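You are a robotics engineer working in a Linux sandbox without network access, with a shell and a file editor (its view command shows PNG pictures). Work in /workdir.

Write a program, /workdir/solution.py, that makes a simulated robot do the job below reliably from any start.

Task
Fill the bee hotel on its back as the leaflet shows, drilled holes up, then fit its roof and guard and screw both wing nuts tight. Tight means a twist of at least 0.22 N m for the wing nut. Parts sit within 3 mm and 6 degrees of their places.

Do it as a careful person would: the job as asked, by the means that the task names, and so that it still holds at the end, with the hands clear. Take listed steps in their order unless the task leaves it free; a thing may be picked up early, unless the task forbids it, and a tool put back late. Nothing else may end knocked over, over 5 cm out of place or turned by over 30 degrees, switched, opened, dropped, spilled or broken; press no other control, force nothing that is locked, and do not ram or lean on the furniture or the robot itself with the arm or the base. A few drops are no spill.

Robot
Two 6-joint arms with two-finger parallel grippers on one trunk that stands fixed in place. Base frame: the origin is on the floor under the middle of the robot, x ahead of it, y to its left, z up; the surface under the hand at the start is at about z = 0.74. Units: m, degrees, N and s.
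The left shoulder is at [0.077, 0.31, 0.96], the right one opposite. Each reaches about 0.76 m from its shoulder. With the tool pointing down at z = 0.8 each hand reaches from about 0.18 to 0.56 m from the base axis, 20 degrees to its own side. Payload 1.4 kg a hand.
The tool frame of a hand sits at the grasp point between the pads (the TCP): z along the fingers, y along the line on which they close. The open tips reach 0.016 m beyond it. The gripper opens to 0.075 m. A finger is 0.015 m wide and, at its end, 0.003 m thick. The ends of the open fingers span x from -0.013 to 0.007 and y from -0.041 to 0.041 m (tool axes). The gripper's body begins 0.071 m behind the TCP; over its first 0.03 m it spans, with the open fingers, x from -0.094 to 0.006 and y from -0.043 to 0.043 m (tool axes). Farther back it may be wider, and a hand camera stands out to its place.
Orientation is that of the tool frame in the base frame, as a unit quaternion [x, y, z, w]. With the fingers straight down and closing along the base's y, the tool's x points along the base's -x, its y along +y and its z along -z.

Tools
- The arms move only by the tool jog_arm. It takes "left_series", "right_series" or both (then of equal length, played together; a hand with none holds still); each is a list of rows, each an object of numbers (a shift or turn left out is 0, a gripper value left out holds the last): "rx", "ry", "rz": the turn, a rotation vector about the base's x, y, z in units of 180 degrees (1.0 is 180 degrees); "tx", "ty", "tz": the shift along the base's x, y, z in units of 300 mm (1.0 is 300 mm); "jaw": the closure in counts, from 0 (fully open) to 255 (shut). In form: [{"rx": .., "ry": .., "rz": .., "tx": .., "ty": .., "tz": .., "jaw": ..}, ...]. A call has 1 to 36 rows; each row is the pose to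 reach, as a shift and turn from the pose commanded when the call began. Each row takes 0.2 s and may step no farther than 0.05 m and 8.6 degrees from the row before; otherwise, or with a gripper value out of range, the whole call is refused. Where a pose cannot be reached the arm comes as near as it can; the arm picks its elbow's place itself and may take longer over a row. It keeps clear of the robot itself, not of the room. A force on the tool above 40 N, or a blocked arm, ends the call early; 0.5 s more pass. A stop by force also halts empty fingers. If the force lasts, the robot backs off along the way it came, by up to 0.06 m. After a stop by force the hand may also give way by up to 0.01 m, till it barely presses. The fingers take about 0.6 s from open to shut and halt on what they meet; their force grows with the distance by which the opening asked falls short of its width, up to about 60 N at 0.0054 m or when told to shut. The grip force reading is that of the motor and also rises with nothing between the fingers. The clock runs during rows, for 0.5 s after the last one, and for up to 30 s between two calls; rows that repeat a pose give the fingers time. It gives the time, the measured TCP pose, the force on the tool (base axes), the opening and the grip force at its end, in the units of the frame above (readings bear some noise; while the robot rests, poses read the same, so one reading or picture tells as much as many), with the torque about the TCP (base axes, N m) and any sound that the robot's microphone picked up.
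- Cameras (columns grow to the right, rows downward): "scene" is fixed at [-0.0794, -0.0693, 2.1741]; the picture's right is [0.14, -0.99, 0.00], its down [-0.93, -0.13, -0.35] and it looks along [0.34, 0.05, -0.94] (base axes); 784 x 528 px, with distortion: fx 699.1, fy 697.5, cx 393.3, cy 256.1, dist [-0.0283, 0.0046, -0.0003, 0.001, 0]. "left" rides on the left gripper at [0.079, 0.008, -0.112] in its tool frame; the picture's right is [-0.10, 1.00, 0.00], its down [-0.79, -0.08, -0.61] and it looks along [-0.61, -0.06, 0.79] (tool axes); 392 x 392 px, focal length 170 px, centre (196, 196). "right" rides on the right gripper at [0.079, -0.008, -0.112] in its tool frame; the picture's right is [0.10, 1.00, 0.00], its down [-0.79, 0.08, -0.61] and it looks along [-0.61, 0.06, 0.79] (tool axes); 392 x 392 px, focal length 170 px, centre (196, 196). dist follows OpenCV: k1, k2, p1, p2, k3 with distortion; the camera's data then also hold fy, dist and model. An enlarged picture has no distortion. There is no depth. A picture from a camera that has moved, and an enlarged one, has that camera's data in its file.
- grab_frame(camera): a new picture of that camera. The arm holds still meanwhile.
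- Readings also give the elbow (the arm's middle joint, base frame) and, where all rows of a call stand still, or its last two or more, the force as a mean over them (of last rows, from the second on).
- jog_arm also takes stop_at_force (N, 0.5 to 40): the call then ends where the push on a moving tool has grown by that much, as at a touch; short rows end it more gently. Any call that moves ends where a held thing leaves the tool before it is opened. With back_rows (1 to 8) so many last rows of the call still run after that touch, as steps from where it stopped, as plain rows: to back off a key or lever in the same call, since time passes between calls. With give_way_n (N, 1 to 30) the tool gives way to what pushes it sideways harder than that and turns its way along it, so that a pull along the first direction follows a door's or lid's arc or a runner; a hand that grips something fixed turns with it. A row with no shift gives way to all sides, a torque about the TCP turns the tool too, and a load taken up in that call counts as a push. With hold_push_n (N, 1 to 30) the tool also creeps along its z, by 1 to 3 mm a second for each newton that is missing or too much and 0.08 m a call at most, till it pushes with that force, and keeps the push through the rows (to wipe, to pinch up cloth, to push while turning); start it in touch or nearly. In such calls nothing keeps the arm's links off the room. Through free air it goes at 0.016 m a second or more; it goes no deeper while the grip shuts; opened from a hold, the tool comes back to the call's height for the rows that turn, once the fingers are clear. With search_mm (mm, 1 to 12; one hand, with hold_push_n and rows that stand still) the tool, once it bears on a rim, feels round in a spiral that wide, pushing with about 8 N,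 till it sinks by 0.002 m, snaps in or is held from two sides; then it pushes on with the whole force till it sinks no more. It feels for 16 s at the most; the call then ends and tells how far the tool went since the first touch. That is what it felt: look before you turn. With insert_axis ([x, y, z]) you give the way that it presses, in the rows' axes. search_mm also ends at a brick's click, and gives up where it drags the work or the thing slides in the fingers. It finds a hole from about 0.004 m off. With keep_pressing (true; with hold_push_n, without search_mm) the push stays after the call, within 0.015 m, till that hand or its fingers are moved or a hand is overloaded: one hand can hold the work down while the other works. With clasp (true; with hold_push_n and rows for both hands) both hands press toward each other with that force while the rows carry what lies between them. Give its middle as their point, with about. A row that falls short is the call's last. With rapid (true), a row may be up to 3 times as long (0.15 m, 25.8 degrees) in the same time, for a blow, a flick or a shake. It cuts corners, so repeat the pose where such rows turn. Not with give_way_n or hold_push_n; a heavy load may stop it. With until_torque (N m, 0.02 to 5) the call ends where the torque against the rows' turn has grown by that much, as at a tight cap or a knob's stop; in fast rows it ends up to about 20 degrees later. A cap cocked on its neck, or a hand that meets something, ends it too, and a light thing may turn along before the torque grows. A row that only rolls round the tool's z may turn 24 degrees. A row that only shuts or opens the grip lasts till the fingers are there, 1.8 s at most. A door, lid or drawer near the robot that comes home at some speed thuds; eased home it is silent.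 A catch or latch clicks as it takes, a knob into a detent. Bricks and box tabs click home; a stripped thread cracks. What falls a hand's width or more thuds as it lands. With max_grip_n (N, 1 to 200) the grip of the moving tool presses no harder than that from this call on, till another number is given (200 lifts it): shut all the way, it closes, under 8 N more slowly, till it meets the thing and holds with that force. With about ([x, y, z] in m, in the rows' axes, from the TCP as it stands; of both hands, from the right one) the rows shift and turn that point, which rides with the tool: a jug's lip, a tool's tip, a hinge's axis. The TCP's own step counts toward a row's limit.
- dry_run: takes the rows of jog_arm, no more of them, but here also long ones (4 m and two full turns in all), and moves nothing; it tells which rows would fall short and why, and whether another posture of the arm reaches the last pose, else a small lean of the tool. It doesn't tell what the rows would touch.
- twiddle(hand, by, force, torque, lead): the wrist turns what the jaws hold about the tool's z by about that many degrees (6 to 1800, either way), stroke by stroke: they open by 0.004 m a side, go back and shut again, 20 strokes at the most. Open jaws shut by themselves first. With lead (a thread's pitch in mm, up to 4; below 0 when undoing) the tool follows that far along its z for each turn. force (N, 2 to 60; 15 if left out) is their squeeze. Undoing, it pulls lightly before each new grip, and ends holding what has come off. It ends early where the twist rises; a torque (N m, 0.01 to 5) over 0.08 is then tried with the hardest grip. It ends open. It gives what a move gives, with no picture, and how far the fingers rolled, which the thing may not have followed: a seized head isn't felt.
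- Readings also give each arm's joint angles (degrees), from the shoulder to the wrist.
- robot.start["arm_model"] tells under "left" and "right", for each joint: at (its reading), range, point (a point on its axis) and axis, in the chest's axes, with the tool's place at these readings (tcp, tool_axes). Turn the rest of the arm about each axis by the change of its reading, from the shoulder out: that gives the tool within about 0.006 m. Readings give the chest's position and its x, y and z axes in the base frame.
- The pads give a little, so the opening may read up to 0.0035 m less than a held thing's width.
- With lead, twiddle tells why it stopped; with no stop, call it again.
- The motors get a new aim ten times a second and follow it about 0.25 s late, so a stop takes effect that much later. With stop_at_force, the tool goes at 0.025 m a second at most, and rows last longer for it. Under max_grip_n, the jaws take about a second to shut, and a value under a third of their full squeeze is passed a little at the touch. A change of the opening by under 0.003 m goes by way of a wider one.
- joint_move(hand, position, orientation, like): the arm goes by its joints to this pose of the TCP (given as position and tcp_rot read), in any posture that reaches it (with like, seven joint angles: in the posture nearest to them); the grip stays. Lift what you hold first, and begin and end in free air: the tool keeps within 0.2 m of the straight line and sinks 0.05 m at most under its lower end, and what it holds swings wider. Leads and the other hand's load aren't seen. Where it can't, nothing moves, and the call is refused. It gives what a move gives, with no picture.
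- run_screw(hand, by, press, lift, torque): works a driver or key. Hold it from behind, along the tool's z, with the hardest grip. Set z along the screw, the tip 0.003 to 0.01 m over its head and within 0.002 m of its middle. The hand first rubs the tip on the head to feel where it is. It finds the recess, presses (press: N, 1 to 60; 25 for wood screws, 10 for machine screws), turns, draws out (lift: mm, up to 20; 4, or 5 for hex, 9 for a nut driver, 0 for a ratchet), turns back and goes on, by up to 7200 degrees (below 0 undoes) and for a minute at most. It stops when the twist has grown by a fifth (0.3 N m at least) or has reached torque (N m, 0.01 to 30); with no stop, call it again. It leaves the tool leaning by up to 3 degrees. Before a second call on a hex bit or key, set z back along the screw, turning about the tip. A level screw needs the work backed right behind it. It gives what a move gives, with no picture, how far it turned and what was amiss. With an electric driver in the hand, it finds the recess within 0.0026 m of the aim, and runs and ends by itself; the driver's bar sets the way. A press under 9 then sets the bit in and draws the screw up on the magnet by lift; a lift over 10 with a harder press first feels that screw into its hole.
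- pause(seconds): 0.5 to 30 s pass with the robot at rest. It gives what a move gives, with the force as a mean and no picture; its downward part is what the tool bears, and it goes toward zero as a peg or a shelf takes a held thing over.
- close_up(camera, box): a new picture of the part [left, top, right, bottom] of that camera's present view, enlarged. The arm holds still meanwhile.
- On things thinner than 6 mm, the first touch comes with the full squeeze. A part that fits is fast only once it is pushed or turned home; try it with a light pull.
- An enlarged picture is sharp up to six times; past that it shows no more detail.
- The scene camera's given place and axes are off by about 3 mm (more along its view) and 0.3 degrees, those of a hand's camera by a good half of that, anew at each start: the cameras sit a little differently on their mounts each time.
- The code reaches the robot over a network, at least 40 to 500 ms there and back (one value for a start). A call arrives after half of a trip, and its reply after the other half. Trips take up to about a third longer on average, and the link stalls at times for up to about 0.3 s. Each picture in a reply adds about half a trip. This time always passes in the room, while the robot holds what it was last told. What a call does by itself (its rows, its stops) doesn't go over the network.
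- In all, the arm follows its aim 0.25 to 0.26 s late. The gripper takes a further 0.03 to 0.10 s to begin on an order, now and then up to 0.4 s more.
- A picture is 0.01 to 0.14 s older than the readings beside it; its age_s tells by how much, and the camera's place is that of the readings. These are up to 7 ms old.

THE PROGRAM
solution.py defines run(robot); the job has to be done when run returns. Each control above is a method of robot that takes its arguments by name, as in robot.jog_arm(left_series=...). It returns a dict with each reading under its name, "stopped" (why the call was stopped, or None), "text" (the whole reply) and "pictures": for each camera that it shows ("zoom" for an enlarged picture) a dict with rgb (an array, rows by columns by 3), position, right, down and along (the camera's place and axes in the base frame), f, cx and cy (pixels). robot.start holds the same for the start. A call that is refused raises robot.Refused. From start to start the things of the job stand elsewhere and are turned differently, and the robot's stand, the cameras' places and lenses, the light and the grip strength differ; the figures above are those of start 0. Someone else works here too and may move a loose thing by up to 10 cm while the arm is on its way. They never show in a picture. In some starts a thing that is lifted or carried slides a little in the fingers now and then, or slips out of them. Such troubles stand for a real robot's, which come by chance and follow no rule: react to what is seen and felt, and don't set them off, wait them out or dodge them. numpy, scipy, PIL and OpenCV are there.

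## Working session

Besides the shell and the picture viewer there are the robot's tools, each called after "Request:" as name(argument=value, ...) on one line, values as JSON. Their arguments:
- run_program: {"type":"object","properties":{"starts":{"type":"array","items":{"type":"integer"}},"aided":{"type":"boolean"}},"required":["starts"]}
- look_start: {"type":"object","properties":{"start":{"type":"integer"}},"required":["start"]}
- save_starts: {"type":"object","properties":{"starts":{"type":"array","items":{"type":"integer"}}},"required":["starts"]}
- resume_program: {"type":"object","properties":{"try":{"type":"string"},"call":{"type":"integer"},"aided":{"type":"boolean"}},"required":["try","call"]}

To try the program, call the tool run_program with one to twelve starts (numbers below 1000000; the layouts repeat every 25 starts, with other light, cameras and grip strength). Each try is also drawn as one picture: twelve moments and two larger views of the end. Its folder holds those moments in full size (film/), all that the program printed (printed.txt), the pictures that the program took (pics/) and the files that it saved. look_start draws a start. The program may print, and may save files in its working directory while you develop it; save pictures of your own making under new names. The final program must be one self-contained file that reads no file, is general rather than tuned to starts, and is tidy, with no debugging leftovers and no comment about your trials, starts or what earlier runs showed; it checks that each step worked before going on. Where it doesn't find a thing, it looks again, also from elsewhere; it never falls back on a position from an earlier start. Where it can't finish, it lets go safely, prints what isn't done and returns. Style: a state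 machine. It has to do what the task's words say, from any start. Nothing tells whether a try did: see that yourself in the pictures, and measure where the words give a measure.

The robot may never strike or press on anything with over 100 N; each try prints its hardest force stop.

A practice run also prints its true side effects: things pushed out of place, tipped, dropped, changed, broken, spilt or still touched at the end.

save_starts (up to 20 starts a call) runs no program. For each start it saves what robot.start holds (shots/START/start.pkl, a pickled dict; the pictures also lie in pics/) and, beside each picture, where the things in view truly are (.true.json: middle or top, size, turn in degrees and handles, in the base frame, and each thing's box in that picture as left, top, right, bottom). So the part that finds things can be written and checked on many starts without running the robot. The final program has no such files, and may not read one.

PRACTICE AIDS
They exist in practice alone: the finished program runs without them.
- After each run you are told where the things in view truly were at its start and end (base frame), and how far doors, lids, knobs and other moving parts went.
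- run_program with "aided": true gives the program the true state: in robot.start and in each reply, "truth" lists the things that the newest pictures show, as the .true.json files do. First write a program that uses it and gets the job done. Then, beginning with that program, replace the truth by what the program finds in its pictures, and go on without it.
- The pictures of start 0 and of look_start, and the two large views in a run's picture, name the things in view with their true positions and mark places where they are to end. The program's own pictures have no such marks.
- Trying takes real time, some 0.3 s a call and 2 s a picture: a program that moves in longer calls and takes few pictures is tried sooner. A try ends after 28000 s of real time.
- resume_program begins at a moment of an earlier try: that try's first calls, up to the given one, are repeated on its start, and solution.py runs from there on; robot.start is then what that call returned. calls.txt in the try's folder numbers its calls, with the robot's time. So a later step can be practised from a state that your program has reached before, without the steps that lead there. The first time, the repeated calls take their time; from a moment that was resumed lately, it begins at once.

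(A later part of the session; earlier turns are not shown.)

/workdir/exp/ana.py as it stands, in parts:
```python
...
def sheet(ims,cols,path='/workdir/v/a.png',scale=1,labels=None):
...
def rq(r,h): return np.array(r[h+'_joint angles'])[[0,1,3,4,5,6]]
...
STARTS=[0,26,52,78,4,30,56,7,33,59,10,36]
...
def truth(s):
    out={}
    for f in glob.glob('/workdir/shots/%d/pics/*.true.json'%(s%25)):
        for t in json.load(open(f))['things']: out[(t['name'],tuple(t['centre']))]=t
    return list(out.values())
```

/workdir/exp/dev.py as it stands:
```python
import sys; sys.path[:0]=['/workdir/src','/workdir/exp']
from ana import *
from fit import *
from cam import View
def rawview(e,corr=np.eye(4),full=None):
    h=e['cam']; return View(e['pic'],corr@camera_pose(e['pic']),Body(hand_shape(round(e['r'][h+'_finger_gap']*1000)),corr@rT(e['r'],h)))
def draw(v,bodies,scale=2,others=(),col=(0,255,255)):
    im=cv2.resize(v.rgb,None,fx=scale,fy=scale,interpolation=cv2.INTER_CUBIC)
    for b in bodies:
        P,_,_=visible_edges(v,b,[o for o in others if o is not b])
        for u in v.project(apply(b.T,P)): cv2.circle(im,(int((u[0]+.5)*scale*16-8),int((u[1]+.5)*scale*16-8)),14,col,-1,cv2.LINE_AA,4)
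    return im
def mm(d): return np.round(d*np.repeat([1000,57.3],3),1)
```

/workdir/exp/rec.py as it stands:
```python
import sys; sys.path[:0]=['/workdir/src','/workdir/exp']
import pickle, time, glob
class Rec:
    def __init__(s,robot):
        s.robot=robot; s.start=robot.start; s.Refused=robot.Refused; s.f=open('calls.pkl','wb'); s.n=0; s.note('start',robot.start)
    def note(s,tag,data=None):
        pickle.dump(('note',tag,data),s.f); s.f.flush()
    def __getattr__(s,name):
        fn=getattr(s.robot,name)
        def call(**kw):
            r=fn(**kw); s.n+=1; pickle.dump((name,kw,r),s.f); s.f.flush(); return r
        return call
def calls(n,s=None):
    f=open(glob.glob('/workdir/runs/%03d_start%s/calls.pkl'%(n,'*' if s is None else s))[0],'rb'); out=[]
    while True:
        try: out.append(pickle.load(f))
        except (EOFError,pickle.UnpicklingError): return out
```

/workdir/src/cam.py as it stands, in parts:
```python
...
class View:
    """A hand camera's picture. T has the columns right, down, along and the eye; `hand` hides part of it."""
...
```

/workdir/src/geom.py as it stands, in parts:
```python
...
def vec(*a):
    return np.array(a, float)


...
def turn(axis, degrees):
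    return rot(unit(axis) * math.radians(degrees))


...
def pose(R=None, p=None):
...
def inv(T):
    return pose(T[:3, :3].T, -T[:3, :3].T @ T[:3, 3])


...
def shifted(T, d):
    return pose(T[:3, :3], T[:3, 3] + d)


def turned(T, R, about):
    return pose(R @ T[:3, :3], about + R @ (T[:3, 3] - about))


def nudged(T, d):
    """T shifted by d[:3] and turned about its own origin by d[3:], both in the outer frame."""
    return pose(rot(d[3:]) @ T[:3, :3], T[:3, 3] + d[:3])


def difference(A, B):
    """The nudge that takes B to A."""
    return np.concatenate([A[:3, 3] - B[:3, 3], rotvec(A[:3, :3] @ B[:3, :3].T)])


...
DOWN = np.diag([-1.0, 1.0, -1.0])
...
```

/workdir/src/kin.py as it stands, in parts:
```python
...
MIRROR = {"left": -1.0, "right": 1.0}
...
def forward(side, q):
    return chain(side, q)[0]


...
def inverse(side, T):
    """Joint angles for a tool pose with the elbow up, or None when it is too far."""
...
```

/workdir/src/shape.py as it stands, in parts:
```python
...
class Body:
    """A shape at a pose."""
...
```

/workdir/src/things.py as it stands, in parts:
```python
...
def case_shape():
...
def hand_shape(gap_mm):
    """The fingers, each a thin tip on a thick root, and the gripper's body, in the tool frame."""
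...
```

Request:
run_program(starts=[0,26,52,78,4,30,56,7,33,59,10,36])

```text
start 0: the program ran to its end; ended at 146 s after 114 calls; force stops 0; side effects: none; picture: runs/015_start0/film.png
truly, at the start (base frame, m): hotel case middle [0.501, -0.04, 0.787], turned 89.0 degrees; long divider middle [0.603, 0.289, 0.777], turned -90.0 degrees; short divider middle [0.548, 0.289, 0.777], turned -90.0 degrees; bamboo cane middle [0.505, 0.112, 0.777], turned 65.0 degrees; bamboo cane middle [0.37, 0.192, 0.777], turned 174.0 degrees; bamboo cane middle [0.409, 0.056, 0.748], turned -180.0 degrees; bamboo cane middle [0.383, 0.272, 0.777], turned 92.0 degrees; bamboo cane middle [0.311, 0.429, 0.769], turned 45.0 degrees; bamboo cane middle [0.412, 0.136, 0.777], turned 176.0 degrees; nesting tube middle [0.507, 0.26, 0.777], turned -23.0 degrees; nesting tube middle [0.336, 0.338, 0.777], turned 165.0 degrees; nesting tube middle [0.352, 0.491, 0.769], turned -104.0 degrees; nesting tube middle [0.342, -0.076, 0.769], turned 135.0 degrees; drilled block middle [0.471, 0.166, 0.777], turned 64.0 degrees; drilled block middle [0.482, 0.467, 0.769], turned 15.0 degrees; birch log middle [0.724, 0.253, 0.769], turned 136.0 degrees
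truly, at the end (base frame, m): hotel case middle [0.501, -0.04, 0.787], turned 89.0 degrees; long divider middle [0.603, 0.289, 0.777], turned -90.0 degrees; short divider middle [0.548, 0.289, 0.777], turned -90.0 degrees; bamboo cane middle [0.505, 0.112, 0.777], turned 65.0 degrees; bamboo cane middle [0.37, 0.192, 0.777], turned 174.0 degrees; bamboo cane middle [0.409, 0.056, 0.748], turned -180.0 degrees; bamboo cane middle [0.383, 0.272, 0.777], turned 92.0 degrees; bamboo cane middle [0.311, 0.429, 0.769], turned 45.0 degrees; bamboo cane middle [0.412, 0.136, 0.777], turned 176.0 degrees; nesting tube middle [0.507, 0.26, 0.777], turned -23.0 degrees; nesting tube middle [0.336, 0.338, 0.777], turned 165.0 degrees; nesting tube middle [0.352, 0.491, 0.769], turned -104.0 degrees; nesting tube middle [0.342, -0.076, 0.769], turned 135.0 degrees; drilled block middle [0.471, 0.166, 0.777], turned 64.0 degrees; drilled block middle [0.482, 0.467, 0.769], turned 15.0 degrees; birch log middle [0.724, 0.253, 0.769], turned 136.0 degrees

start 26: the program ran to its end; ended at 148 s after 114 calls; force stops 0; side effects: none; picture: runs/015_start26/film.png
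truly, at the start (base frame, m): hotel case middle [0.461, 0.04, 0.787], turned -141.0 degrees; long divider middle [0.555, 0.39, 0.777], turned -90.0 degrees; short divider middle [0.5, 0.39, 0.777], turned -90.0 degrees; bamboo cane middle [0.231, 0.398, 0.769], turned 175.0 degrees; bamboo cane middle [0.376, 0.414, 0.777], turned -21.0 degrees; bamboo cane middle [0.354, 0.368, 0.777], turned 38.0 degrees; bamboo cane middle [0.25, 0.074, 0.769], turned -101.0 degrees; bamboo cane middle [0.416, 0.325, 0.777], turned -105.0 degrees; bamboo cane middle [0.235, 0.351, 0.769], turned -79.0 degrees; nesting tube middle [0.439, 0.236, 0.777], turned 110.0 degrees; nesting tube middle [0.505, 0.521, 0.769], turned 32.0 degrees; nesting tube middle [0.432, 0.441, 0.777], turned -156.0 degrees; nesting tube middle [0.69, 0.409, 0.769], turned 117.0 degrees; drilled block middle [0.549, 0.251, 0.777], turned 144.0 degrees; drilled block middle [0.371, 0.498, 0.776], turned -34.0 degrees; birch log middle [0.67, 0.324, 0.769], turned 106.0 degrees
truly, at the end (base frame, m): hotel case middle [0.461, 0.04, 0.787], turned -141.0 degrees; long divider middle [0.555, 0.39, 0.777], turned -90.0 degrees; short divider middle [0.5, 0.39, 0.777], turned -90.0 degrees; bamboo cane middle [0.231, 0.398, 0.769], turned 175.0 degrees; bamboo cane middle [0.376, 0.414, 0.777], turned -21.0 degrees; bamboo cane middle [0.354, 0.368, 0.777], turned 38.0 degrees; bamboo cane middle [0.25, 0.074, 0.769], turned -101.0 degrees; bamboo cane middle [0.416, 0.325, 0.777], turned -105.0 degrees; bamboo cane middle [0.235, 0.351, 0.769], turned -79.0 degrees; nesting tube middle [0.439, 0.236, 0.777], turned 110.0 degrees; nesting tube middle [0.505, 0.521, 0.769], turned 32.0 degrees; nesting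 tube middle [0.432, 0.441, 0.777], turned -156.0 degrees; nesting tube middle [0.69, 0.409, 0.769], turned 117.0 degrees; drilled block middle [0.549, 0.251, 0.777], turned 144.0 degrees; drilled block middle [0.371, 0.498, 0.776], turned -34.0 degrees; birch log middle [0.67, 0.324, 0.769], turned 106.0 degrees

start 52: the program ran to its end; ended at 148 s after 114 calls; force stops 0; side effects: none; picture: runs/015_start52/film.png
truly, at the start (base frame, m): hotel case middle [0.477, 0.046, 0.787], turned -104.0 degrees; long divider middle [0.605, 0.39, 0.777], turned -90.0 degrees; short divider middle [0.55, 0.39, 0.777], turned -90.0 degrees; bamboo cane middle [0.477, 0.578, 0.769], turned 101.0 degrees; bamboo cane middle [0.579, 0.458, 0.777], turned -5.0 degrees; bamboo cane middle [0.282, 0.34, 0.769], turned -152.0 degrees; bamboo cane middle [0.329, 0.131, 0.769], turned 19.0 degrees; bamboo cane middle [0.301, 0.252, 0.769], turned 119.0 degrees; bamboo cane middle [0.514, 0.399, 0.777], turned -91.0 degrees; nesting tube middle [0.361, 0.532, 0.751], turned 180.0 degrees; nesting tube middle [0.342, 0.066, 0.769], turned -178.0 degrees; nesting tube middle [0.48, 0.529, 0.751], turned 173.0 degrees; nesting tube middle [0.339, 0.301, 0.777], turned 128.0 degrees; drilled block middle [0.569, 0.586, 0.769], turned 55.0 degrees; drilled block middle [0.667, 0.322, 0.769], turned 139.0 degrees; birch log middle [0.565, 0.231, 0.777], turned -25.0 degrees
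truly, at the end (base frame, m): hotel case middle [0.477, 0.046, 0.787], turned -104.0 degrees; long divider middle [0.605, 0.39, 0.777], turned -90.0 degrees; short divider middle [0.55, 0.39, 0.777], turned -90.0 degrees; bamboo cane middle [0.477, 0.578, 0.769], turned 101.0 degrees; bamboo cane middle [0.579, 0.458, 0.777], turned -5.0 degrees; bamboo cane middle [0.282, 0.34, 0.769], turned -152.0 degrees; bamboo cane middle [0.329, 0.131, 0.769], turned 19.0 degrees; bamboo cane middle [0.301, 0.252, 0.769], turned 119.0 degrees; bamboo cane middle [0.514, 0.399, 0.777], turned -91.0 degrees; nesting tube middle [0.361, 0.532, 0.751], turned 180.0 degrees; nesting tube middle [0.342, 0.066, 0.769], turned -178.0 degrees; nesting tube middle [0.48, 0.529, 0.751], turned 173.0 degrees; nesting tube middle [0.339, 0.301, 0.777], turned 128.0 degrees; drilled block middle [0.569, 0.586, 0.769], turned 55.0 degrees; drilled block middle [0.667, 0.322, 0.769], turned 139.0 degrees; birch log middle [0.565, 0.231, 0.777], turned -25.0 degrees

start 78: the program ran to its end; ended at 167 s after 114 calls; force stops 0; side effects: none; picture: runs/015_start78/film.png
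truly, at the start (base frame, m): hotel case middle [0.476, -0.005, 0.787], turned -90.0 degrees; long divider middle [0.605, 0.34, 0.777], turned -90.0 degrees; short divider middle [0.55, 0.34, 0.777], turned -90.0 degrees; bamboo cane middle [0.368, 0.489, 0.769], turned -175.0 degrees; bamboo cane middle [0.374, 0.419, 0.777], turned 127.0 degrees; bamboo cane middle [0.588, 0.198, 0.777], turned -164.0 degrees; bamboo cane middle [0.675, 0.273, 0.769], turned -116.0 degrees; bamboo cane middle [0.421, 0.36, 0.777], turned 176.0 degrees; bamboo cane middle [0.445, 0.49, 0.769], turned -174.0 degrees; nesting tube middle [0.287, 0.372, 0.769], turned 127.0 degrees; nesting tube middle [0.316, 0.097, 0.769], turned -31.0 degrees; nesting tube middle [0.37, 0.378, 0.777], turned -5.0 degrees; nesting tube middle [0.364, 0.046, 0.769], turned 69.0 degrees; drilled block middle [0.292, 0.449, 0.773], turned 88.0 degrees; drilled block middle [0.393, 0.307, 0.777], turned 57.0 degrees; birch log middle [0.532, 0.223, 0.777], turned 166.0 degrees
truly, at the end (base frame, m): hotel case middle [0.476, -0.005, 0.787], turned -90.0 degrees; long divider middle [0.605, 0.34, 0.777], turned -90.0 degrees; short divider middle [0.55, 0.34, 0.777], turned -90.0 degrees; bamboo cane middle [0.368, 0.489, 0.769], turned -175.0 degrees; bamboo cane middle [0.374, 0.419, 0.777], turned 127.0 degrees; bamboo cane middle [0.588, 0.198, 0.777], turned -164.0 degrees; bamboo cane middle [0.675, 0.273, 0.769], turned -116.0 degrees; bamboo cane middle [0.421, 0.36, 0.777], turned 176.0 degrees; bamboo cane middle [0.445, 0.49, 0.769], turned -174.0 degrees; nesting tube middle [0.287, 0.372, 0.769], turned 127.0 degrees; nesting tube middle [0.316, 0.097, 0.769], turned -31.0 degrees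; nesting tube middle [0.37, 0.378, 0.777], turned -5.0 degrees; nesting tube middle [0.364, 0.046, 0.769], turned 69.0 degrees; drilled block middle [0.292, 0.449, 0.773], turned 88.0 degrees; drilled block middle [0.393, 0.307, 0.777], turned 57.0 degrees; birch log middle [0.532, 0.223, 0.777], turned 166.0 degrees

start 4: the program ran to its end; ended at 154 s after 114 calls; force stops 0; side effects: none; picture: runs/015_start4/film.png
truly, at the start (base frame, m): hotel case middle [0.402, 0.036, 0.787], turned -29.0 degrees; long divider middle [0.605, 0.39, 0.777], turned -90.0 degrees; short divider middle [0.55, 0.39, 0.777], turned -90.0 degrees; bamboo cane middle [0.419, 0.578, 0.769], turned -123.0 degrees; bamboo cane middle [0.499, 0.558, 0.769], turned -125.0 degrees; bamboo cane middle [0.376, 0.548, 0.769], turned -74.0 degrees; bamboo cane middle [0.44, 0.178, 0.769], turned -143.0 degrees; bamboo cane middle [0.559, 0.264, 0.777], turned 179.0 degrees; bamboo cane middle [0.514, 0.249, 0.777], turned -108.0 degrees; nesting tube middle [0.492, 0.144, 0.751], turned -178.0 degrees; nesting tube middle [0.43, 0.307, 0.777], turned -69.0 degrees; nesting tube middle [0.274, 0.163, 0.751], turned 125.0 degrees; nesting tube middle [0.702, 0.323, 0.769], turned -172.0 degrees; drilled block middle [0.327, 0.328, 0.777], turned 2.0 degrees; drilled block middle [0.373, 0.435, 0.777], turned 176.0 degrees; birch log middle [0.598, 0.168, 0.773], turned -110.0 degrees
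truly, at the end (base frame, m): hotel case middle [0.402, 0.036, 0.787], turned -29.0 degrees; long divider middle [0.605, 0.39, 0.777], turned -90.0 degrees; short divider middle [0.55, 0.39, 0.777], turned -90.0 degrees; bamboo cane middle [0.419, 0.578, 0.769], turned -123.0 degrees; bamboo cane middle [0.499, 0.558, 0.769], turned -125.0 degrees; bamboo cane middle [0.376, 0.548, 0.769], turned -74.0 degrees; bamboo cane middle [0.44, 0.178, 0.769], turned -143.0 degrees; bamboo cane middle [0.559, 0.264, 0.777], turned 179.0 degrees; bamboo cane middle [0.514, 0.249, 0.777], turned -108.0 degrees; nesting tube middle [0.492, 0.144, 0.751], turned -178.0 degrees; nesting tube middle [0.43, 0.307, 0.777], turned -69.0 degrees; nesting tube middle [0.274, 0.163, 0.751], turned 125.0 degrees; nesting tube middle [0.702, 0.323, 0.769], turned -172.0 degrees; drilled block middle [0.327, 0.328, 0.777], turned 2.0 degrees; drilled block middle [0.373, 0.435, 0.777], turned 176.0 degrees; birch log middle [0.598, 0.168, 0.773], turned -110.0 degrees

start 30: the program ran to its end; ended at 184 s after 114 calls; force stops 0; side effects: none; picture: runs/015_start30/film.png
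truly, at the start (base frame, m): hotel case middle [0.392, -0.011, 0.787], turned -122.0 degrees; long divider middle [0.605, 0.34, 0.777], turned -90.0 degrees; short divider middle [0.55, 0.34, 0.777], turned -90.0 degrees; bamboo cane middle [0.294, 0.418, 0.769], turned 139.0 degrees; bamboo cane middle [0.354, 0.392, 0.777], turned -43.0 degrees; bamboo cane middle [0.542, 0.475, 0.748], turned 180.0 degrees; bamboo cane middle [0.614, 0.131, 0.769], turned 103.0 degrees; bamboo cane middle [0.543, 0.228, 0.777], turned -137.0 degrees; bamboo cane middle [0.565, -0.036, 0.769], turned -146.0 degrees; nesting tube middle [0.276, 0.129, 0.751], turned 113.0 degrees; nesting tube middle [0.416, 0.378, 0.777], turned 98.0 degrees; nesting tube middle [0.693, 0.384, 0.769], turned 137.0 degrees; nesting tube middle [0.561, 0.147, 0.777], turned -33.0 degrees; drilled block middle [0.435, 0.489, 0.755], turned 64.0 degrees; drilled block middle [0.474, 0.264, 0.777], turned 149.0 degrees; birch log middle [0.48, 0.196, 0.777], turned -1.0 degrees
truly, at the end (base frame, m): hotel case middle [0.392, -0.011, 0.787], turned -122.0 degrees; long divider middle [0.605, 0.34, 0.777], turned -90.0 degrees; short divider middle [0.55, 0.34, 0.777], turned -90.0 degrees; bamboo cane middle [0.294, 0.418, 0.769], turned 139.0 degrees; bamboo cane middle [0.354, 0.392, 0.777], turned -43.0 degrees; bamboo cane middle [0.542, 0.475, 0.748], turned 180.0 degrees; bamboo cane middle [0.614, 0.131, 0.769], turned 103.0 degrees; bamboo cane middle [0.543, 0.228, 0.777], turned -137.0 degrees; bamboo cane middle [0.565, -0.036, 0.769], turned -146.0 degrees; nesting tube middle [0.276, 0.129, 0.751], turned 113.0 degrees; nesting tube middle [0.416, 0.378, 0.777], turned 98.0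 degrees; nesting tube middle [0.693, 0.384, 0.769], turned 137.0 degrees; nesting tube middle [0.561, 0.147, 0.777], turned -33.0 degrees; drilled block middle [0.435, 0.489, 0.755], turned 64.0 degrees; drilled block middle [0.474, 0.264, 0.777], turned 149.0 degrees; birch log middle [0.48, 0.196, 0.777], turned -1.0 degrees

start 56: the program ran to its end; ended at 155 s after 114 calls; force stops 0; side effects: none; picture: runs/015_start56/film.png
truly, at the start (base frame, m): hotel case middle [0.476, -0.055, 0.787], turned -90.0 degrees; long divider middle [0.605, 0.29, 0.777], turned -90.0 degrees; short divider middle [0.55, 0.29, 0.777], turned -90.0 degrees; bamboo cane middle [0.327, 0.015, 0.769], turned 163.0 degrees; bamboo cane middle [0.383, 0.324, 0.777], turned -36.0 degrees; bamboo cane middle [0.521, 0.373, 0.777], turned -90.0 degrees; bamboo cane middle [0.498, 0.151, 0.777], turned -45.0 degrees; bamboo cane middle [0.594, -0.146, 0.769], turned -105.0 degrees; bamboo cane middle [0.292, -0.092, 0.769], turned 88.0 degrees; nesting tube middle [0.33, 0.3, 0.777], turned 74.0 degrees; nesting tube middle [0.356, -0.03, 0.769], turned -3.0 degrees; nesting tube middle [0.427, 0.418, 0.769], turned 55.0 degrees; nesting tube middle [0.316, 0.429, 0.769], turned -25.0 degrees; drilled block middle [0.611, 0.063, 0.773], turned 139.0 degrees; drilled block middle [0.531, 0.096, 0.777], turned 88.0 degrees; birch log middle [0.778, 0.269, 0.769], turned -134.0 degrees
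truly, at the end (base frame, m): hotel case middle [0.476, -0.055, 0.787], turned -90.0 degrees; long divider middle [0.605, 0.29, 0.777], turned -90.0 degrees; short divider middle [0.55, 0.29, 0.777], turned -90.0 degrees; bamboo cane middle [0.327, 0.015, 0.769], turned 163.0 degrees; bamboo cane middle [0.383, 0.324, 0.777], turned -36.0 degrees; bamboo cane middle [0.521, 0.373, 0.777], turned -90.0 degrees; bamboo cane middle [0.498, 0.151, 0.777], turned -45.0 degrees; bamboo cane middle [0.594, -0.146, 0.769], turned -105.0 degrees; bamboo cane middle [0.292, -0.092, 0.769], turned 88.0 degrees; nesting tube middle [0.33, 0.3, 0.777], turned 74.0 degrees; nesting tube middle [0.356, -0.03, 0.769], turned -3.0 degrees; nesting tube middle [0.427, 0.418, 0.769], turned 55.0 degrees; nesting tube middle [0.316, 0.429, 0.769], turned -25.0 degrees; drilled block middle [0.611, 0.063, 0.773], turned 139.0 degrees; drilled block middle [0.531, 0.096, 0.777], turned 88.0 degrees; birch log middle [0.778, 0.269, 0.769], turned -134.0 degrees

start 7: the program ran to its end; ended at 164 s after 114 calls; force stops 0; side effects: none; picture: runs/015_start7/film.png
truly, at the start (base frame, m): hotel case middle [0.367, -0.019, 0.787], turned -91.0 degrees; long divider middle [0.555, 0.29, 0.777], turned -90.0 degrees; short divider middle [0.5, 0.29, 0.777], turned -90.0 degrees; bamboo cane middle [0.352, 0.181, 0.777], turned 74.0 degrees; bamboo cane middle [0.451, 0.29, 0.777], turned 155.0 degrees; bamboo cane middle [0.468, 0.429, 0.748], turned -179.0 degrees; bamboo cane middle [0.582, 0.203, 0.777], turned 94.0 degrees; bamboo cane middle [0.372, 0.439, 0.769], turned -159.0 degrees; bamboo cane middle [0.553, -0.107, 0.769], turned -127.0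 degrees; nesting tube middle [0.371, 0.482, 0.769], turned -19.0 degrees; nesting tube middle [0.25, 0.018, 0.769], turned 111.0 degrees; nesting tube middle [0.566, 0.041, 0.751], turned -5.0 degrees; nesting tube middle [0.679, 0.282, 0.769], turned -114.0 degrees; drilled block middle [0.649, 0.389, 0.769], turned -161.0 degrees; drilled block middle [0.463, 0.122, 0.777], turned 85.0 degrees; birch log middle [0.411, 0.372, 0.777], turned -158.0 degrees
truly, at the end (base frame, m): hotel case middle [0.367, -0.019, 0.787], turned -91.0 degrees; long divider middle [0.555, 0.29, 0.777], turned -90.0 degrees; short divider middle [0.5, 0.29, 0.777], turned -90.0 degrees; bamboo cane middle [0.352, 0.181, 0.777], turned 74.0 degrees; bamboo cane middle [0.451, 0.29, 0.777], turned 155.0 degrees; bamboo cane middle [0.468, 0.429, 0.748], turned -179.0 degrees; bamboo cane middle [0.582, 0.203, 0.777], turned 94.0 degrees; bamboo cane middle [0.372, 0.439, 0.769], turned -159.0 degrees; bamboo cane middle [0.553, -0.107, 0.769], turned -127.0 degrees; nesting tube middle [0.371, 0.482, 0.769], turned -19.0 degrees; nesting tube middle [0.25, 0.018, 0.769], turned 111.0 degrees; nesting tube middle [0.566, 0.041, 0.751], turned -5.0 degrees; nesting tube middle [0.679, 0.282, 0.769], turned -114.0 degrees; drilled block middle [0.649, 0.389, 0.769], turned -161.0 degrees; drilled block middle [0.463, 0.122, 0.777], turned 85.0 degrees; birch log middle [0.411, 0.372, 0.777], turned -158.0 degrees

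start 33: the program ran to its end; ended at 144 s after 114 calls; force stops 0; side effects: none; picture: runs/015_start33/film.png
truly, at the start (base frame, m): hotel case middle [0.493, 0.079, 0.787], turned -91.0 degrees; long divider middle [0.655, 0.39, 0.777], turned -90.0 degrees; short divider middle [0.6, 0.39, 0.777], turned -90.0 degrees; bamboo cane middle [0.44, 0.194, 0.777], turned -167.0 degrees; bamboo cane middle [0.474, 0.484, 0.777], turned -7.0 degrees; bamboo cane middle [0.524, 0.42, 0.777], turned 20.0 degrees; bamboo cane middle [0.459, 0.234, 0.777], turned -139.0 degrees; bamboo cane middle [0.332, 0.352, 0.769], turned -17.0 degrees; bamboo cane middle [0.38, -0.011, 0.769], turned -149.0 degrees; nesting tube middle [0.58, 0.197, 0.777], turned 89.0 degrees; nesting tube middle [0.727, 0.361, 0.769], turned -121.0 degrees; nesting tube middle [0.375, 0.132, 0.769], turned -17.0 degrees; nesting tube middle [0.331, 0.266, 0.769], turned 67.0 degrees; drilled block middle [0.519, 0.253, 0.777], turned 44.0 degrees; drilled block middle [0.539, 0.563, 0.769], turned -110.0 degrees; birch log middle [0.686, 0.015, 0.769], turned -22.0 degrees
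truly, at the end (base frame, m): hotel case middle [0.493, 0.079, 0.787], turned -91.0 degrees; long divider middle [0.655, 0.39, 0.777], turned -90.0 degrees; short divider middle [0.6, 0.39, 0.777], turned -90.0 degrees; bamboo cane middle [0.44, 0.194, 0.777], turned -167.0 degrees; bamboo cane middle [0.474, 0.484, 0.777], turned -7.0 degrees; bamboo cane middle [0.524, 0.42, 0.777], turned 20.0 degrees; bamboo cane middle [0.459, 0.234, 0.777], turned -139.0 degrees; bamboo cane middle [0.332, 0.352, 0.769], turned -17.0 degrees; bamboo cane middle [0.38, -0.011, 0.769], turned -149.0 degrees; nesting tube middle [0.58, 0.197, 0.777], turned 89.0 degrees; nesting tube middle [0.727, 0.361, 0.769], turned -121.0 degrees; nesting tube middle [0.375, 0.132, 0.769], turned -17.0 degrees; nesting tube middle [0.331, 0.266, 0.769], turned 67.0 degrees; drilled block middle [0.519, 0.253, 0.777], turned 44.0 degrees; drilled block middle [0.539, 0.563, 0.769], turned -110.0 degrees; birch log middle [0.686, 0.015, 0.769], turned -22.0 degrees

start 59: the program ran to its end; ended at 153 s after 114 calls; force stops 0; side effects: none; picture: runs/015_start59/film.png
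truly, at the start (base frame, m): hotel case middle [0.447, -0.059, 0.787], turned 15.0 degrees; long divider middle [0.605, 0.29, 0.777], turned -90.0 degrees; short divider middle [0.55, 0.29, 0.777], turned -90.0 degrees; bamboo cane middle [0.281, 0.073, 0.769], turned -159.0 degrees; bamboo cane middle [0.283, 0.355, 0.769], turned -113.0 degrees; bamboo cane middle [0.581, -0.001, 0.769], turned -141.0 degrees; bamboo cane middle [0.507, 0.223, 0.777], turned 53.0 degrees; bamboo cane middle [0.316, -0.148, 0.769], turned -141.0 degrees; bamboo cane middle [0.623, -0.156, 0.769], turned -171.0 degrees; nesting tube middle [0.3, 0.401, 0.769], turned 129.0 degrees; nesting tube middle [0.384, 0.316, 0.777], turned -75.0 degrees; nesting tube middle [0.281, 0.259, 0.769], turned 144.0 degrees; nesting tube middle [0.313, 0.019, 0.769], turned -120.0 degrees; drilled block middle [0.37, 0.449, 0.769], turned 135.0 degrees; drilled block middle [0.726, 0.239, 0.769], turned 96.0 degrees; birch log middle [0.497, 0.079, 0.775], turned 97.0 degrees
truly, at the end (base frame, m): hotel case middle [0.447, -0.059, 0.787], turned 15.0 degrees; long divider middle [0.605, 0.29, 0.777], turned -90.0 degrees; short divider middle [0.55, 0.29, 0.777], turned -90.0 degrees; bamboo cane middle [0.281, 0.073, 0.769], turned -159.0 degrees; bamboo cane middle [0.283, 0.355, 0.769], turned -113.0 degrees; bamboo cane middle [0.581, -0.001, 0.769], turned -141.0 degrees; bamboo cane middle [0.507, 0.223, 0.777], turned 53.0 degrees; bamboo cane middle [0.316, -0.148, 0.769], turned -141.0 degrees; bamboo cane middle [0.623, -0.156, 0.769], turned -171.0 degrees; nesting tube middle [0.3, 0.401, 0.769], turned 129.0 degrees; nesting tube middle [0.384, 0.316, 0.777], turned -75.0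 degrees; nesting tube middle [0.281, 0.259, 0.769], turned 144.0 degrees; nesting tube middle [0.313, 0.019, 0.769], turned -120.0 degrees; drilled block middle [0.37, 0.449, 0.769], turned 135.0 degrees; drilled block middle [0.726, 0.239, 0.769], turned 96.0 degrees; birch log middle [0.497, 0.079, 0.775], turned 97.0 degrees

start 10: the program ran to its end; ended at 161 s after 114 calls; force stops 0; side effects: none; picture: runs/015_start10/film.png
truly, at the start (base frame, m): hotel case middle [0.447, 0.024, 0.787], turned 94.0 degrees; long divider middle [0.605, 0.34, 0.777], turned -90.0 degrees; short divider middle [0.55, 0.34, 0.777], turned -90.0 degrees; bamboo cane middle [0.457, 0.198, 0.777], turned -45.0 degrees; bamboo cane middle [0.28, 0.28, 0.769], turned -82.0 degrees; bamboo cane middle [0.318, 0.052, 0.769], turned -122.0 degrees; bamboo cane middle [0.531, 0.196, 0.777], turned -55.0 degrees; bamboo cane middle [0.617, 0.08, 0.769], turned -7.0 degrees; bamboo cane middle [0.483, 0.39, 0.777], turned -18.0 degrees; nesting tube middle [0.41, 0.163, 0.777], turned 173.0 degrees; nesting tube middle [0.32, 0.108, 0.769], turned 35.0 degrees; nesting tube middle [0.299, 0.215, 0.769], turned 162.0 degrees; nesting tube middle [0.286, 0.478, 0.751], turned -168.0 degrees; drilled block middle [0.458, 0.478, 0.769], turned 146.0 degrees; drilled block middle [0.559, 0.484, 0.755], turned -130.0 degrees; birch log middle [0.49, 0.275, 0.777], turned 147.0 degrees
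truly, at the end (base frame, m): hotel case middle [0.447, 0.024, 0.787], turned 94.0 degrees; long divider middle [0.605, 0.34, 0.777], turned -90.0 degrees; short divider middle [0.55, 0.34, 0.777], turned -90.0 degrees; bamboo cane middle [0.457, 0.198, 0.777], turned -45.0 degrees; bamboo cane middle [0.28, 0.28, 0.769], turned -82.0 degrees; bamboo cane middle [0.318, 0.052, 0.769], turned -122.0 degrees; bamboo cane middle [0.531, 0.196, 0.777], turned -55.0 degrees; bamboo cane middle [0.617, 0.08, 0.769], turned -7.0 degrees; bamboo cane middle [0.483, 0.39, 0.777], turned -18.0 degrees; nesting tube middle [0.41, 0.163, 0.777], turned 173.0 degrees; nesting tube middle [0.32, 0.108, 0.769], turned 35.0 degrees; nesting tube middle [0.299, 0.215, 0.769], turned 162.0 degrees; nesting tube middle [0.286, 0.478, 0.751], turned -168.0 degrees; drilled block middle [0.458, 0.478, 0.769], turned 146.0 degrees; drilled block middle [0.559, 0.484, 0.755], turned -130.0 degrees; birch log middle [0.49, 0.275, 0.777], turned 147.0 degrees

start 36: the program ran to its end; ended at 142 s after 114 calls; force stops 0; side effects: none; picture: runs/015_start36/film.png
truly, at the start (base frame, m): hotel case middle [0.387, -0.061, 0.787], turned -171.0 degrees; long divider middle [0.605, 0.29, 0.777], turned -90.0 degrees; short divider middle [0.55, 0.29, 0.777], turned -90.0 degrees; bamboo cane middle [0.387, 0.131, 0.777], turned 13.0 degrees; bamboo cane middle [0.576, 0.037, 0.769], turned 102.0 degrees; bamboo cane middle [0.472, 0.462, 0.769], turned 123.0 degrees; bamboo cane middle [0.332, 0.274, 0.777], turned 179.0 degrees; bamboo cane middle [0.422, 0.159, 0.777], turned -6.0 degrees; nesting tube middle [0.299, 0.209, 0.769], turned 102.0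 degrees; nesting tube middle [0.437, 0.374, 0.777], turned 143.0 degrees; nesting tube middle [0.519, -0.005, 0.769], turned -16.0 degrees; nesting tube middle [0.366, 0.445, 0.769], turned 56.0 degrees; drilled block middle [0.553, 0.112, 0.777], turned 164.0 degrees; drilled block middle [0.495, 0.402, 0.775], turned -178.0 degrees; birch log middle [0.66, 0.205, 0.773], turned -91.0 degrees; gable roof middle [0.557, -0.414, 0.791], turned 77.0 degrees
truly, at the end (base frame, m): hotel case middle [0.387, -0.061, 0.787], turned -171.0 degrees; long divider middle [0.605, 0.29, 0.777], turned -90.0 degrees; short divider middle [0.55, 0.29, 0.777], turned -90.0 degrees; bamboo cane middle [0.387, 0.131, 0.777], turned 13.0 degrees; bamboo cane middle [0.576, 0.037, 0.769], turned 102.0 degrees; bamboo cane middle [0.472, 0.462, 0.769], turned 123.0 degrees; bamboo cane middle [0.332, 0.274, 0.777], turned 179.0 degrees; bamboo cane middle [0.422, 0.159, 0.777], turned -6.0 degrees; nesting tube middle [0.299, 0.209, 0.769], turned 102.0 degrees; nesting tube middle [0.437, 0.374, 0.777], turned 143.0 degrees; nesting tube middle [0.519, -0.005, 0.769], turned -16.0 degrees; nesting tube middle [0.366, 0.445, 0.769], turned 56.0 degrees; drilled block middle [0.553, 0.112, 0.777], turned 164.0 degrees; drilled block middle [0.495, 0.402, 0.775], turned -178.0 degrees; birch log middle [0.66, 0.205, 0.773], turned -91.0 degrees; gable roof middle [0.557, -0.414, 0.791], turned 77.0 degrees
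```

```bash
cd /workdir
cd exp && cat >> dev.py <<'E'
from rec import calls
def survey(s,n=15):
    C=calls(n,s); V=[]
    for a,b in zip(C,C[1:]):
        if b[0]=='note' and b[1]=='survey':
            h,box,T,tool=b[2]; v=View(list(a[2]['pictures'].values())[0],T,Body(hand_shape(75),tool)); v.side=h; v.box=box; V.append(v)
    return V,[c[2] for c in C if c[0]=='note' and c[1]=='result'][0][0]
E
cat > t8.py <<'E'
from dev import *
np.set_printoptions(precision=1,suppress=True)
O=[];M=[]
for s in STARTS:
    C=calls(15,s); case,res,cal=[c[2] for c in C if c[0]=='note' and c[1]=='result'][0]
    t=[t for t in truth(s) if t['name']=='hotel case'][0]; R=turn(Z,t['yaw']); W=pose(R,vec(*t['centre'][:2],.74)-R@vec(0,.0045,0))
    cs=[c[2] for c in C if c[0]=='note' and c[1]=='calib']
    print(s,mm(difference(case,W))[[0,1,2,5]],res,'q %.2f'%min(c[5] for c in cs),all(c[8] for c in cs))
    O+=[c[0] for c in cal.values()]; M+=[mm(c[1]) for c in cal.values()]
np.set_printoptions(precision=2)
print(np.mean(O,0),np.std(O,0),np.mean(M,0),np.std(M,0)); print(np.mean(M[::2],0),np.mean(M[1::2],0))
E
OMP_NUM_THREADS=1 python3 t8.py
```

```text
0 [12.9  9.7 -0.9  1.3] [1.6 0.8 0.5 0.5 0.8 0.7 0.5 0.6 0.6 1.  1.5] q 0.35 True
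26 [-2.3  2.9 -0.2  0.9] [0.5 0.6 0.4 0.6 0.6 0.4 0.9 0.9 0.5 0.9 0.6 1.6] q 0.86 True
52 [ 1.   2.7 -1.6  1.3] [0.8 7.5 0.7 1.  1.7 0.7 1.4 1.4 0.7 0.9 1.3 1.7] q 0.64 True
78 [-2.3 -7.1 -0.3 -1.6] [1.5 0.6 1.1 0.7 1.  0.9 0.3] q 0.39 True
4 [  8.8 -18.   -0.8  -3.1] [0.5 1.4 1.  1.4 0.8 1.2 0.8 1.  1.1] q 0.38 True
30 [ 0.6  7.4 -1.1  1.4] [0.9 1.  1.1 2.  1.3 1.5 1.3 0.6] q 0.43 True
56 [ 8.9  6.  -0.2  0.8] [1.1 1.1 0.4 0.6 0.9 0.5 0.6 0.9 0.6 0.5 0.9 1.5] q 0.86 True
7 [-6.5 -4.  -0.4 -1.1] [0.6 0.9 0.9 0.6 1.  0.8 1.6 0.7 1.  0.9] q 0.48 True
33 [ 3.7 -5.  -0.6 -0.6] [0.9 0.6 0.7 0.9 0.4 0.4 0.8 1.  0.4 0.4 0.8 1.5] q 0.87 True
59 [-2.6 -7.8 -0.9 -1.7] [1.2 0.6 0.6 0.9 0.9 1.  0.9 0.8 0.3 0.5] q 0.49 True
10 [-1.5 12.  -0.5  2.3] [1.  0.5 1.1 0.7 1.1 1.7 1.1 0.9 1.2 1.9] q 0.53 True
36 [ 2.8  0.9 -1.7 -0.6] [1.5 1.1 1.9 1.1 1.6 1.2 1.5 1.2 0.8 1.1 1.1 1.9] q 0.82 True
[-0.14  0.24  0.18 -0.33  0.27 -0.65] [1.32 0.24 0.28 1.99 1.36 1.74] [-0.13 -0.12  0.24  0.02  0.02  0.01] [1.18 1.18 1.13 0.08 0.1  0.05]
[-0.13 -0.73  0.28  0.01  0.03  0.03] [-0.12  0.49  0.2   0.03  0.03 -0.02]
```

```bash
cd /workdir/exp && cat > t8.py <<'E'
from dev import *
from kin import *
np.set_printoptions(precision=1,suppress=True)
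ims=[]
S=case_shape()
for s in (0,4,10,56):
    C=calls(15,s); case,res,cal=[c[2] for c in C if c[0]=='note' and c[1]=='result'][0]
    t=[t for t in truth(s) if t['name']=='hotel case'][0]; R=turn(Z,t['yaw']); W=pose(R,vec(*t['centre'][:2],.74)-R@vec(0,.0045,0))
    print(s,{h:c[0] for h,c in cal.items()})
    for a,b in zip(C,C[1:]):
        if b[0]=='note' and b[1]=='calib':
            h,q,cam,vT,fT,ql,seen,info,ok=b[2]
            # joint offsets that explain this view alone
            Tt=W@inv(fT)@vT@inv(cam); qq=inverse(h,Tt)
            print(' ',h[0],q,'%.2f'%ql,(qq-q) if qq is not None else None)
            if ql<.6 and len(ims)<4: ims.append(draw(View(a[2]['pictures']['zoom'],vT,Body(hand_shape(75),vT@inv(cam))),[Body(S,fT)],1))
sheet(ims,4)
E
OMP_NUM_THREADS=1 python3 t8.py | tr -s ' '
```

```text
0 {'left': array([-0.9, 0.4, 0. , -1.4, 0.9, -0.5]), 'right': array([ 1. , 0.1, -0.1, -3.9, -0.6, -3.4])}
 l [ 29.4 45.6 52.1 63.7 64.2 -59.2] 0.77 [ 0.9 -0.5 1.3 -1.8 1.6 -0. ]
 l [16.8 29.5 86.9 34. 62.2 38.5] 0.79 [ 0.6 -1.1 2.1 -2. 1.2 -0.2]
 l [38.5 48.6 47. 59.2 90.5 1.1] 0.79 [ 0.6 -1.3 3. -2.6 1.1 -0.1]
 l [ 38.9 12.9 101.2 26.2 91.1 0.9] 0.84 [ 0.8 -0.6 1.1 -1.4 1.4 -0.1]
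 l [ 59.8 28.8 90.1 32.4 118.6 -36.3] 0.80 [ 0.8 0.1 0.5 -1.3 1.4 -0. ]
 l [ 46. 52. 40.5 69.5 116.5 60. ] 0.79 [ 0.9 -1.4 3.4 -2.6 1.2 0.2]
 r [ 38.1 42.3 57.5 68.3 116.4 63.5] 0.79 [ 1.5 -3.7 6.1 -5.3 -0.3 -1.6]
 r [ 53.7 17.6 106.5 28.4 119.9 -33.8] 0.82 [ 2.1 -2.1 2.6 -3.1 0.7 -1.2]
 r [29.1 52.4 38.4 73.8 90.3 0.7] 0.76 [ 1.1 -6.9 12.5 -9.3 0.1 -2.2]
 r [ 29.9 0. 117.4 22.9 91. 1. ] 0.35 None
 r [ 4.2 18.1 104. 30. 60.6 34.9] 0.85 [ 0.4 -4.4 5.3 -5. -0.1 -3. ]
 r [ 19.3 38.2 64.6 64.9 63.8 -63.1] 0.77 [ 0.8 -4.7 7.3 -6.9 0.2 -2.3]
4 {'left': array([ 2.6, -0.1, -0.6, -4.5, 0. , -2.1]), 'right': array([-2.8, 0.3, 0.4, 1.5, 1.3, -0.8])}
 l [ 26.2 18.4 92.7 57.6 63.3 -64.6] 0.89 [ 1.4 -4.9 6. -7. 0.9 -0.1]
 l [ 6.6 2.1 121.2 32. 57.8 27.9] 0.93 [ 0.6 -5.8 5. -5. 0.4 -1. ]
 l [38.2 34.6 68.5 67.1 89.9 0.6] 0.91 [ 1.9 -4.6 6.8 -7.1 1.1 0.3]
 l [ 39. -20. 131.8 28. 90.9 1.2] 0.38 None
 l [ 69.9 2.8 122.5 31.7 122.9 -26. ] 0.40 [ 1.6 10.1 -13.6 7.5 1.2 3.4]
 l [ 48.9 21. 89.4 58.7 116.9 65.5] 0.93 [ 2.9 -2.6 3.4 -4.1 1.2 1.4]
 r [ 55.3 38.8 61.3 67.9 116.5 63.7] 0.88 [-0.6 0.9 -1. 1.6 1.3 -1.8]
 r [ 71.8 15.2 107.5 30.5 120.5 -32.4] 0.92 [-0.7 0.9 -0.5 1.2 1. -2.2]
 r [46.3 47. 46.5 71.3 90.1 0.7] 0.88 [-0.3 2.7 -4.5 3.8 1.5 -1.4]
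 r [ 47. -2.7 116.9 26.3 91.3 1.4] 0.92 [-0.8 1.3 -1.3 2.1 0.5 -1.9]
 r [ 20.7 15.3 105.1 32.2 60.6 34. ] 0.46 None
 r [ 36.6 35.4 66.4 65.9 63.7 -62.6] 0.85 [-0.3 2.5 -4.1 4. 1.4 -1.3]
10 {'left': array([-1.1, 0.4, 0.3, 2.2, 1.7, -0.4]), 'right': array([ 1.9, -0. , 0.3, -2.2, 0.6, -1.5])}
 l [ 27.6 35.6 66.4 65.6 63.8 -62.6] 0.86 [ 0.4 2.7 -3.8 3.9 1.9 -1.1]
 l [ 12.2 16.5 103.3 32.2 60.3 34.5] 0.54 [-0.4 0.2 -1.8 3.8 0.7 -2. ]
 l [37.5 49.9 41.8 73.6 90.2 1.1] 0.89 [ 0. 6. -10.1 7.2 1.6 -1.4]
 l [ 38. -1.7 116.3 25.5 91. 1.3] 0.53 [-1.7 2. -3.9 5.6 -1.4 -2.4]
 l [ 62.4 15.8 106.5 31. 119.8 -32.8] 0.88 [-0.6 1.5 -0.8 1.4 1.2 -2.3]
 l [ 46.1 41.4 56.4 70.3 116.4 63.5] 0.86 [-0.2 2.3 -2.9 2.9 1.7 -1.9]
 r [ 48.9 43.1 55.5 69.7 116.6 63.3] 0.85 [ 1.2 -0.4 1.4 -2.1 1.3 0.3]
 r [ 64.5 17.6 105.7 29.5 119.8 -33.4] 0.85 [ 1.8 0.1 1.3 -2.2 1.9 0.3]
 r [40. 53.1 37.5 75. 90.1 1.1] 0.84 [ 1.3 -2.6 5.3 -4.6 1.5 0.2]
 r [ 40.6 0. 115.4 24.4 90.7 1.3] 0.89 [ 2.3 -1.2 1.5 -2.1 2.5 0.3]
 r [ 15.4 17.9 102.7 31.3 60.8 35.1] 0.87 [ 1.1 -2.3 2.7 -3.2 1.4 -0. ]
 r [ 30.2 38.3 63.1 66.4 63.6 -62.8] 0.88 [ 1.4 -2.9 4.8 -4.6 1.6 0.5]
56 {'left': array([-0.7, 0.3, 0.1, -1.2, 0.3, -1.4]), 'right': array([ 0.8, 0.3, -0.4, -2.6, 0.4, -0.5])}
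 l [ 32.4 53. 38. 76.1 63.5 -61.6] 0.86 [ 0.6 -1. 2.4 -2.4 0.7 -0.8]
 l [19. 25.9 91.9 33.1 61.7 37.5] 0.91 [ 0.6 -0.9 1.7 -2.2 0.8 -0.9]
 l [41.6 42.3 58. 54.4 90.5 0.8] 0.88 [ 0.5 -0.7 2. -2.2 0.5 -1. ]
 l [ 41.9 8.8 106. 25.1 91. 1.4] 0.91 [ 0.8 -0.3 0.9 -1.5 0.8 -1. ]
 l [ 63.5 25.1 95.1 31. 118.8 -35.9] 0.88 [ 0.5 0.2 0.5 -1.3 0.4 -1.1]
 l [ 49.5 45.4 52.3 64.8 116.4 60.4] 0.90 [ 0.5 -0.5 1.7 -2. 0.5 -1.1]
 r [ 40.3 33.2 71.4 63.7 116.5 64.3] 0.89 [ 0.8 -1.7 2.8 -3.3 0.6 0.2]
 r [ 58. 11.5 112.9 29.7 121.1 -31. ] 0.88 [ 1.7 -0. 0.3 -2. 1.2 1.2]
 r [30.7 52.6 36.4 80.4 90.1 0.8] 0.89 [ 1. -3.2 6.3 -5.7 0.9 0.3]
 r [ 31.6 -7.9 123. 24.3 90.8 1.3] 0.92 [ 1.6 -1.4 0.8 -2. 1.6 0.6]
 r [ 3.7 11.5 110.8 30.7 59.7 32.6] 0.92 [ 0.4 -2. 2.4 -3.4 0.8 -0.2]
 r [ 20.3 29.9 76.5 61.8 63.5 -63.4] 0.88 [ 1.3 -2.2 3. -4. 1. 0.9]
```

```bash
cd /workdir/exp && cat > t8.py <<'E'
from dev import *
from kin import *
from scipy.optimize import least_squares
np.set_printoptions(precision=1,suppress=True)
for s in STARTS:
    C=calls(15,s)
    t=[t for t in truth(s) if t['name']=='hotel case'][0]; R=turn(Z,t['yaw']); W=pose(R,vec(*t['centre'][:2],.74)-R@vec(0,.0045,0))
    for side in ('left','right'):
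        D=[c[2] for c in C if c[0]=='note' and c[1]=='calib' and c[2][0]==side and c[2][5]>.7]
        def res(x,mode):
            out=[]
            for h,q,cam,vT,fT,ql,seen,info,ok in D:
                w=np.linalg.cholesky(np.linalg.inv(6*np.linalg.inv(info)+np.diag(np.repeat([.0005,.0014],3)**2))).T
                T=forward(h,q+x[:6])
                if mode=='tool': T=T@pose(None,x[12:15]/1000)
                T=T@nudged(cam,x[6:12]*np.repeat([.001,1/57.3],3))@inv(vT)@fT
                if mode=='base': T=shifted(T,x[12:15]/1000)
                out.append(w@difference(T,turned(W,turn(Z,x[15]),W[:3,3])))
            return np.concatenate(out+[x/vec(3,3,3,3,3,3,1.2,1.2,1.2,.15,.15,.15,30,30,30,.3)])
        o=[least_squares(res,np.zeros(16),args=(m,)) for m in ('none','base','tool')]
        print(s,side[0],len(D),np.array([k.cost for k in o]),o[1].x[:6],o[1].x[12:15])
E
OMP_NUM_THREADS=1 python3 t8.py | tr -s ' '
```

```text
0 l 6 [28.4 12.6 26.9] [ 0.1 0.3 0.1 -1.5 0.9 -0.7] [-6.9 -2.4 0.9]
0 r 5 [248.5 13.6 222.4] [-0.6 0.2 0.1 -4.1 -0.7 -3.8] [-20.2 3.2 2.5]
26 l 6 [24.9 6.2 24.4] [0.6 0.1 0.1 1.3 1.4 2.8] [ 6.4 2.9 -1.2]
26 r 6 [21. 18.7 18.5] [-0.9 0.3 0.6 -0.4 -0.1 -2.6] [-4. 3.9 2.2]
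52 l 5 [9.2 8.2 8.4] [ 0.9 -0.1 0.2 0.1 2.4 -1.4] [ 1.2 -0.1 -0.9]
52 r 6 [41.9 26.9 41. ] [-1.3 0.5 0.4 -1.7 -0.4 -4.5] [-10.6 9.1 4.2]
78 l 6 [32.3 22. 30. ] [-0.1 0. 0.3 -1.5 1.2 -1.6] [-6.4 -4.5 0.6]
78 r 1 [1.2 0.4 0.4] [-1.2 1. 1. 1.2 0.8 0.6] [-0.2 4.9 5.1]
4 l 4 [189.4 15.5 166.2] [-0.8 0.3 0.1 -5.4 0. -2.4] [-25.6 -2.7 6.6]
4 r 5 [58.9 14.4 57. ] [ 0. 0.1 0.3 1.8 1.3 -1.1] [ 7.9 1.5 -1. ]
30 l 3 [16.9 7.1 15.7] [ 0. 0.8 -0.1 2.2 -1.1 0. ] [9. 6.4 3.5]
30 r 5 [67. 27.1 63.4] [-1.8 0.7 0.3 -0.8 -3.1 1.4] [-6.4 -2.5 3.8]
56 l 6 [16.8 10. 16.4] [-0.2 0.1 0.1 -1. 0.3 -1.7] [-5.1 -3. -1.2]
56 r 6 [159.6 15.5 157.3] [-0.3 0.3 -0.3 -2.6 0.4 -0.8] [-13.3 2.2 0.6]
7 l 6 [17.6 13.8 15.1] [-0.7 0. 0.4 0.6 -0.5 -2.2] [ 0.3 -2.2 -1. ]
7 r 4 [56.4 16. 44. ] [-0.4 1.1 0.3 2.2 -0.8 -1.6] [10.7 -1.8 5.1]
33 l 6 [44.6 11. 35.3] [-0.2 -0.1 0.4 -1.6 -0.3 -0.1] [-6.4 -0.3 1.5]
33 r 6 [16.1 14.4 15.4] [-1.2 -0.1 0.8 0.1 -1.5 -0.6] [-0.3 2. 0.4]
59 l 6 [33.4 15.9 30. ] [-0.8 0.3 0.7 -1.4 0.1 1.4] [-8.5 -3.6 3.5]
59 r 4 [35.9 7.6 28.9] [-0.3 0.1 0.1 2.6 -0.9 1.5] [ 9.8 -2.4 -1.3]
10 l 4 [53. 6. 47.6] [ 0.6 -0.1 0.4 2.6 1.7 -0.9] [10.5 -2. -3.6]
10 r 6 [89.1 34.9 83.1] [-0.6 0.1 0.6 -2.5 0.6 -1.6] [-12.3 5. 2.4]
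36 l 6 [42.9 33.3 40. ] [ 0.3 0.1 0.9 -1.6 3.7 -2.4] [-8.1 -7.2 3.3]
36 r 6 [31.5 27.5 28.8] [ 0.1 0. 0.6 -1. 0.8 1.2] [-1.7 -0.8 2. ]
```

```bash
cd /workdir/exp && cat > t8.py <<'E'
from dev import *
from kin import *
from scipy.optimize import least_squares
np.set_printoptions(precision=1,suppress=True)
E0=[];Xs=[]
for s in STARTS:
    C=calls(15,s)
    t=[t for t in truth(s) if t['name']=='hotel case'][0]; R=turn(Z,t['yaw']); W=pose(R,vec(*t['centre'][:2],.74)-R@vec(0,.0045,0))
    for side in ('left','right'):
        D=[c[2] for c in C if c[0]=='note' and c[1]=='calib' and c[2][0]==side and c[2][5]>.7]
        if len(D)<4: continue
        def res(x):
            out=[]
            for h,q,cam,vT,fT,ql,seen,info,ok in D:
                w=np.linalg.cholesky(np.linalg.inv(6*np.linalg.inv(info)+np.diag(np.repeat([.0005,.0014],3)**2))).T
                T=shifted(forward(h,q+x[:6])@nudged(cam,x[6:12]*np.repeat([.001,1/57.3],3))@inv(vT)@fT,x[12:15]/1000)
                out.append(w@difference(T,turned(W,turn(Z,x[15]),W[:3,3])))
            return np.concatenate(out+[(x-vec(0,.25,.3,*[0]*13))/vec(.8,.4,.4,3,3,3,1.2,1.2,1.2,.15,.15,.15,30,30,30,.3)])
        x=least_squares(res,np.zeros(16),loss='soft_l1',f_scale=2).x; q0=rq(C[0][2],side)
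        Xs.append(x); e=[]
        for q in (q0,vec(0,25,80,75,90,0),inverse(side,pose(DOWN,vec(.42,.15*-MIRROR[side],.8)))): e+=list(1000*(forward(side,q+x[:6])-forward(side,q))[:3,3]+x[12:15])
        E0.append(e)
E0=np.array(E0); print(E0.mean(0),E0.std(0)); Xs=np.array(Xs); np.set_printoptions(precision=2); print(Xs.mean(0),Xs.std(0))
E
OMP_NUM_THREADS=1 python3 t8.py | tr -s ' '
```

```text
[-1.9 0.8 -0.8 -2.1 -0.1 -1.2 -2.2 -0.7 -1.3] [3.3 4. 1.2 1.7 2.1 0.9 1.5 3.4 1. ]
[-0.32 0.21 0.32 -0.74 0.28 -1. -0.02 -0.11 0.31 0.05 0.01 0. -3.86 -0.47 1.49 0.03] [0.56 0.2 0.19 2.02 1.37 1.76 1.3 1.23 1.32 0.06 0.08 0.03 9.2 3.31 2.11 0.08]
```

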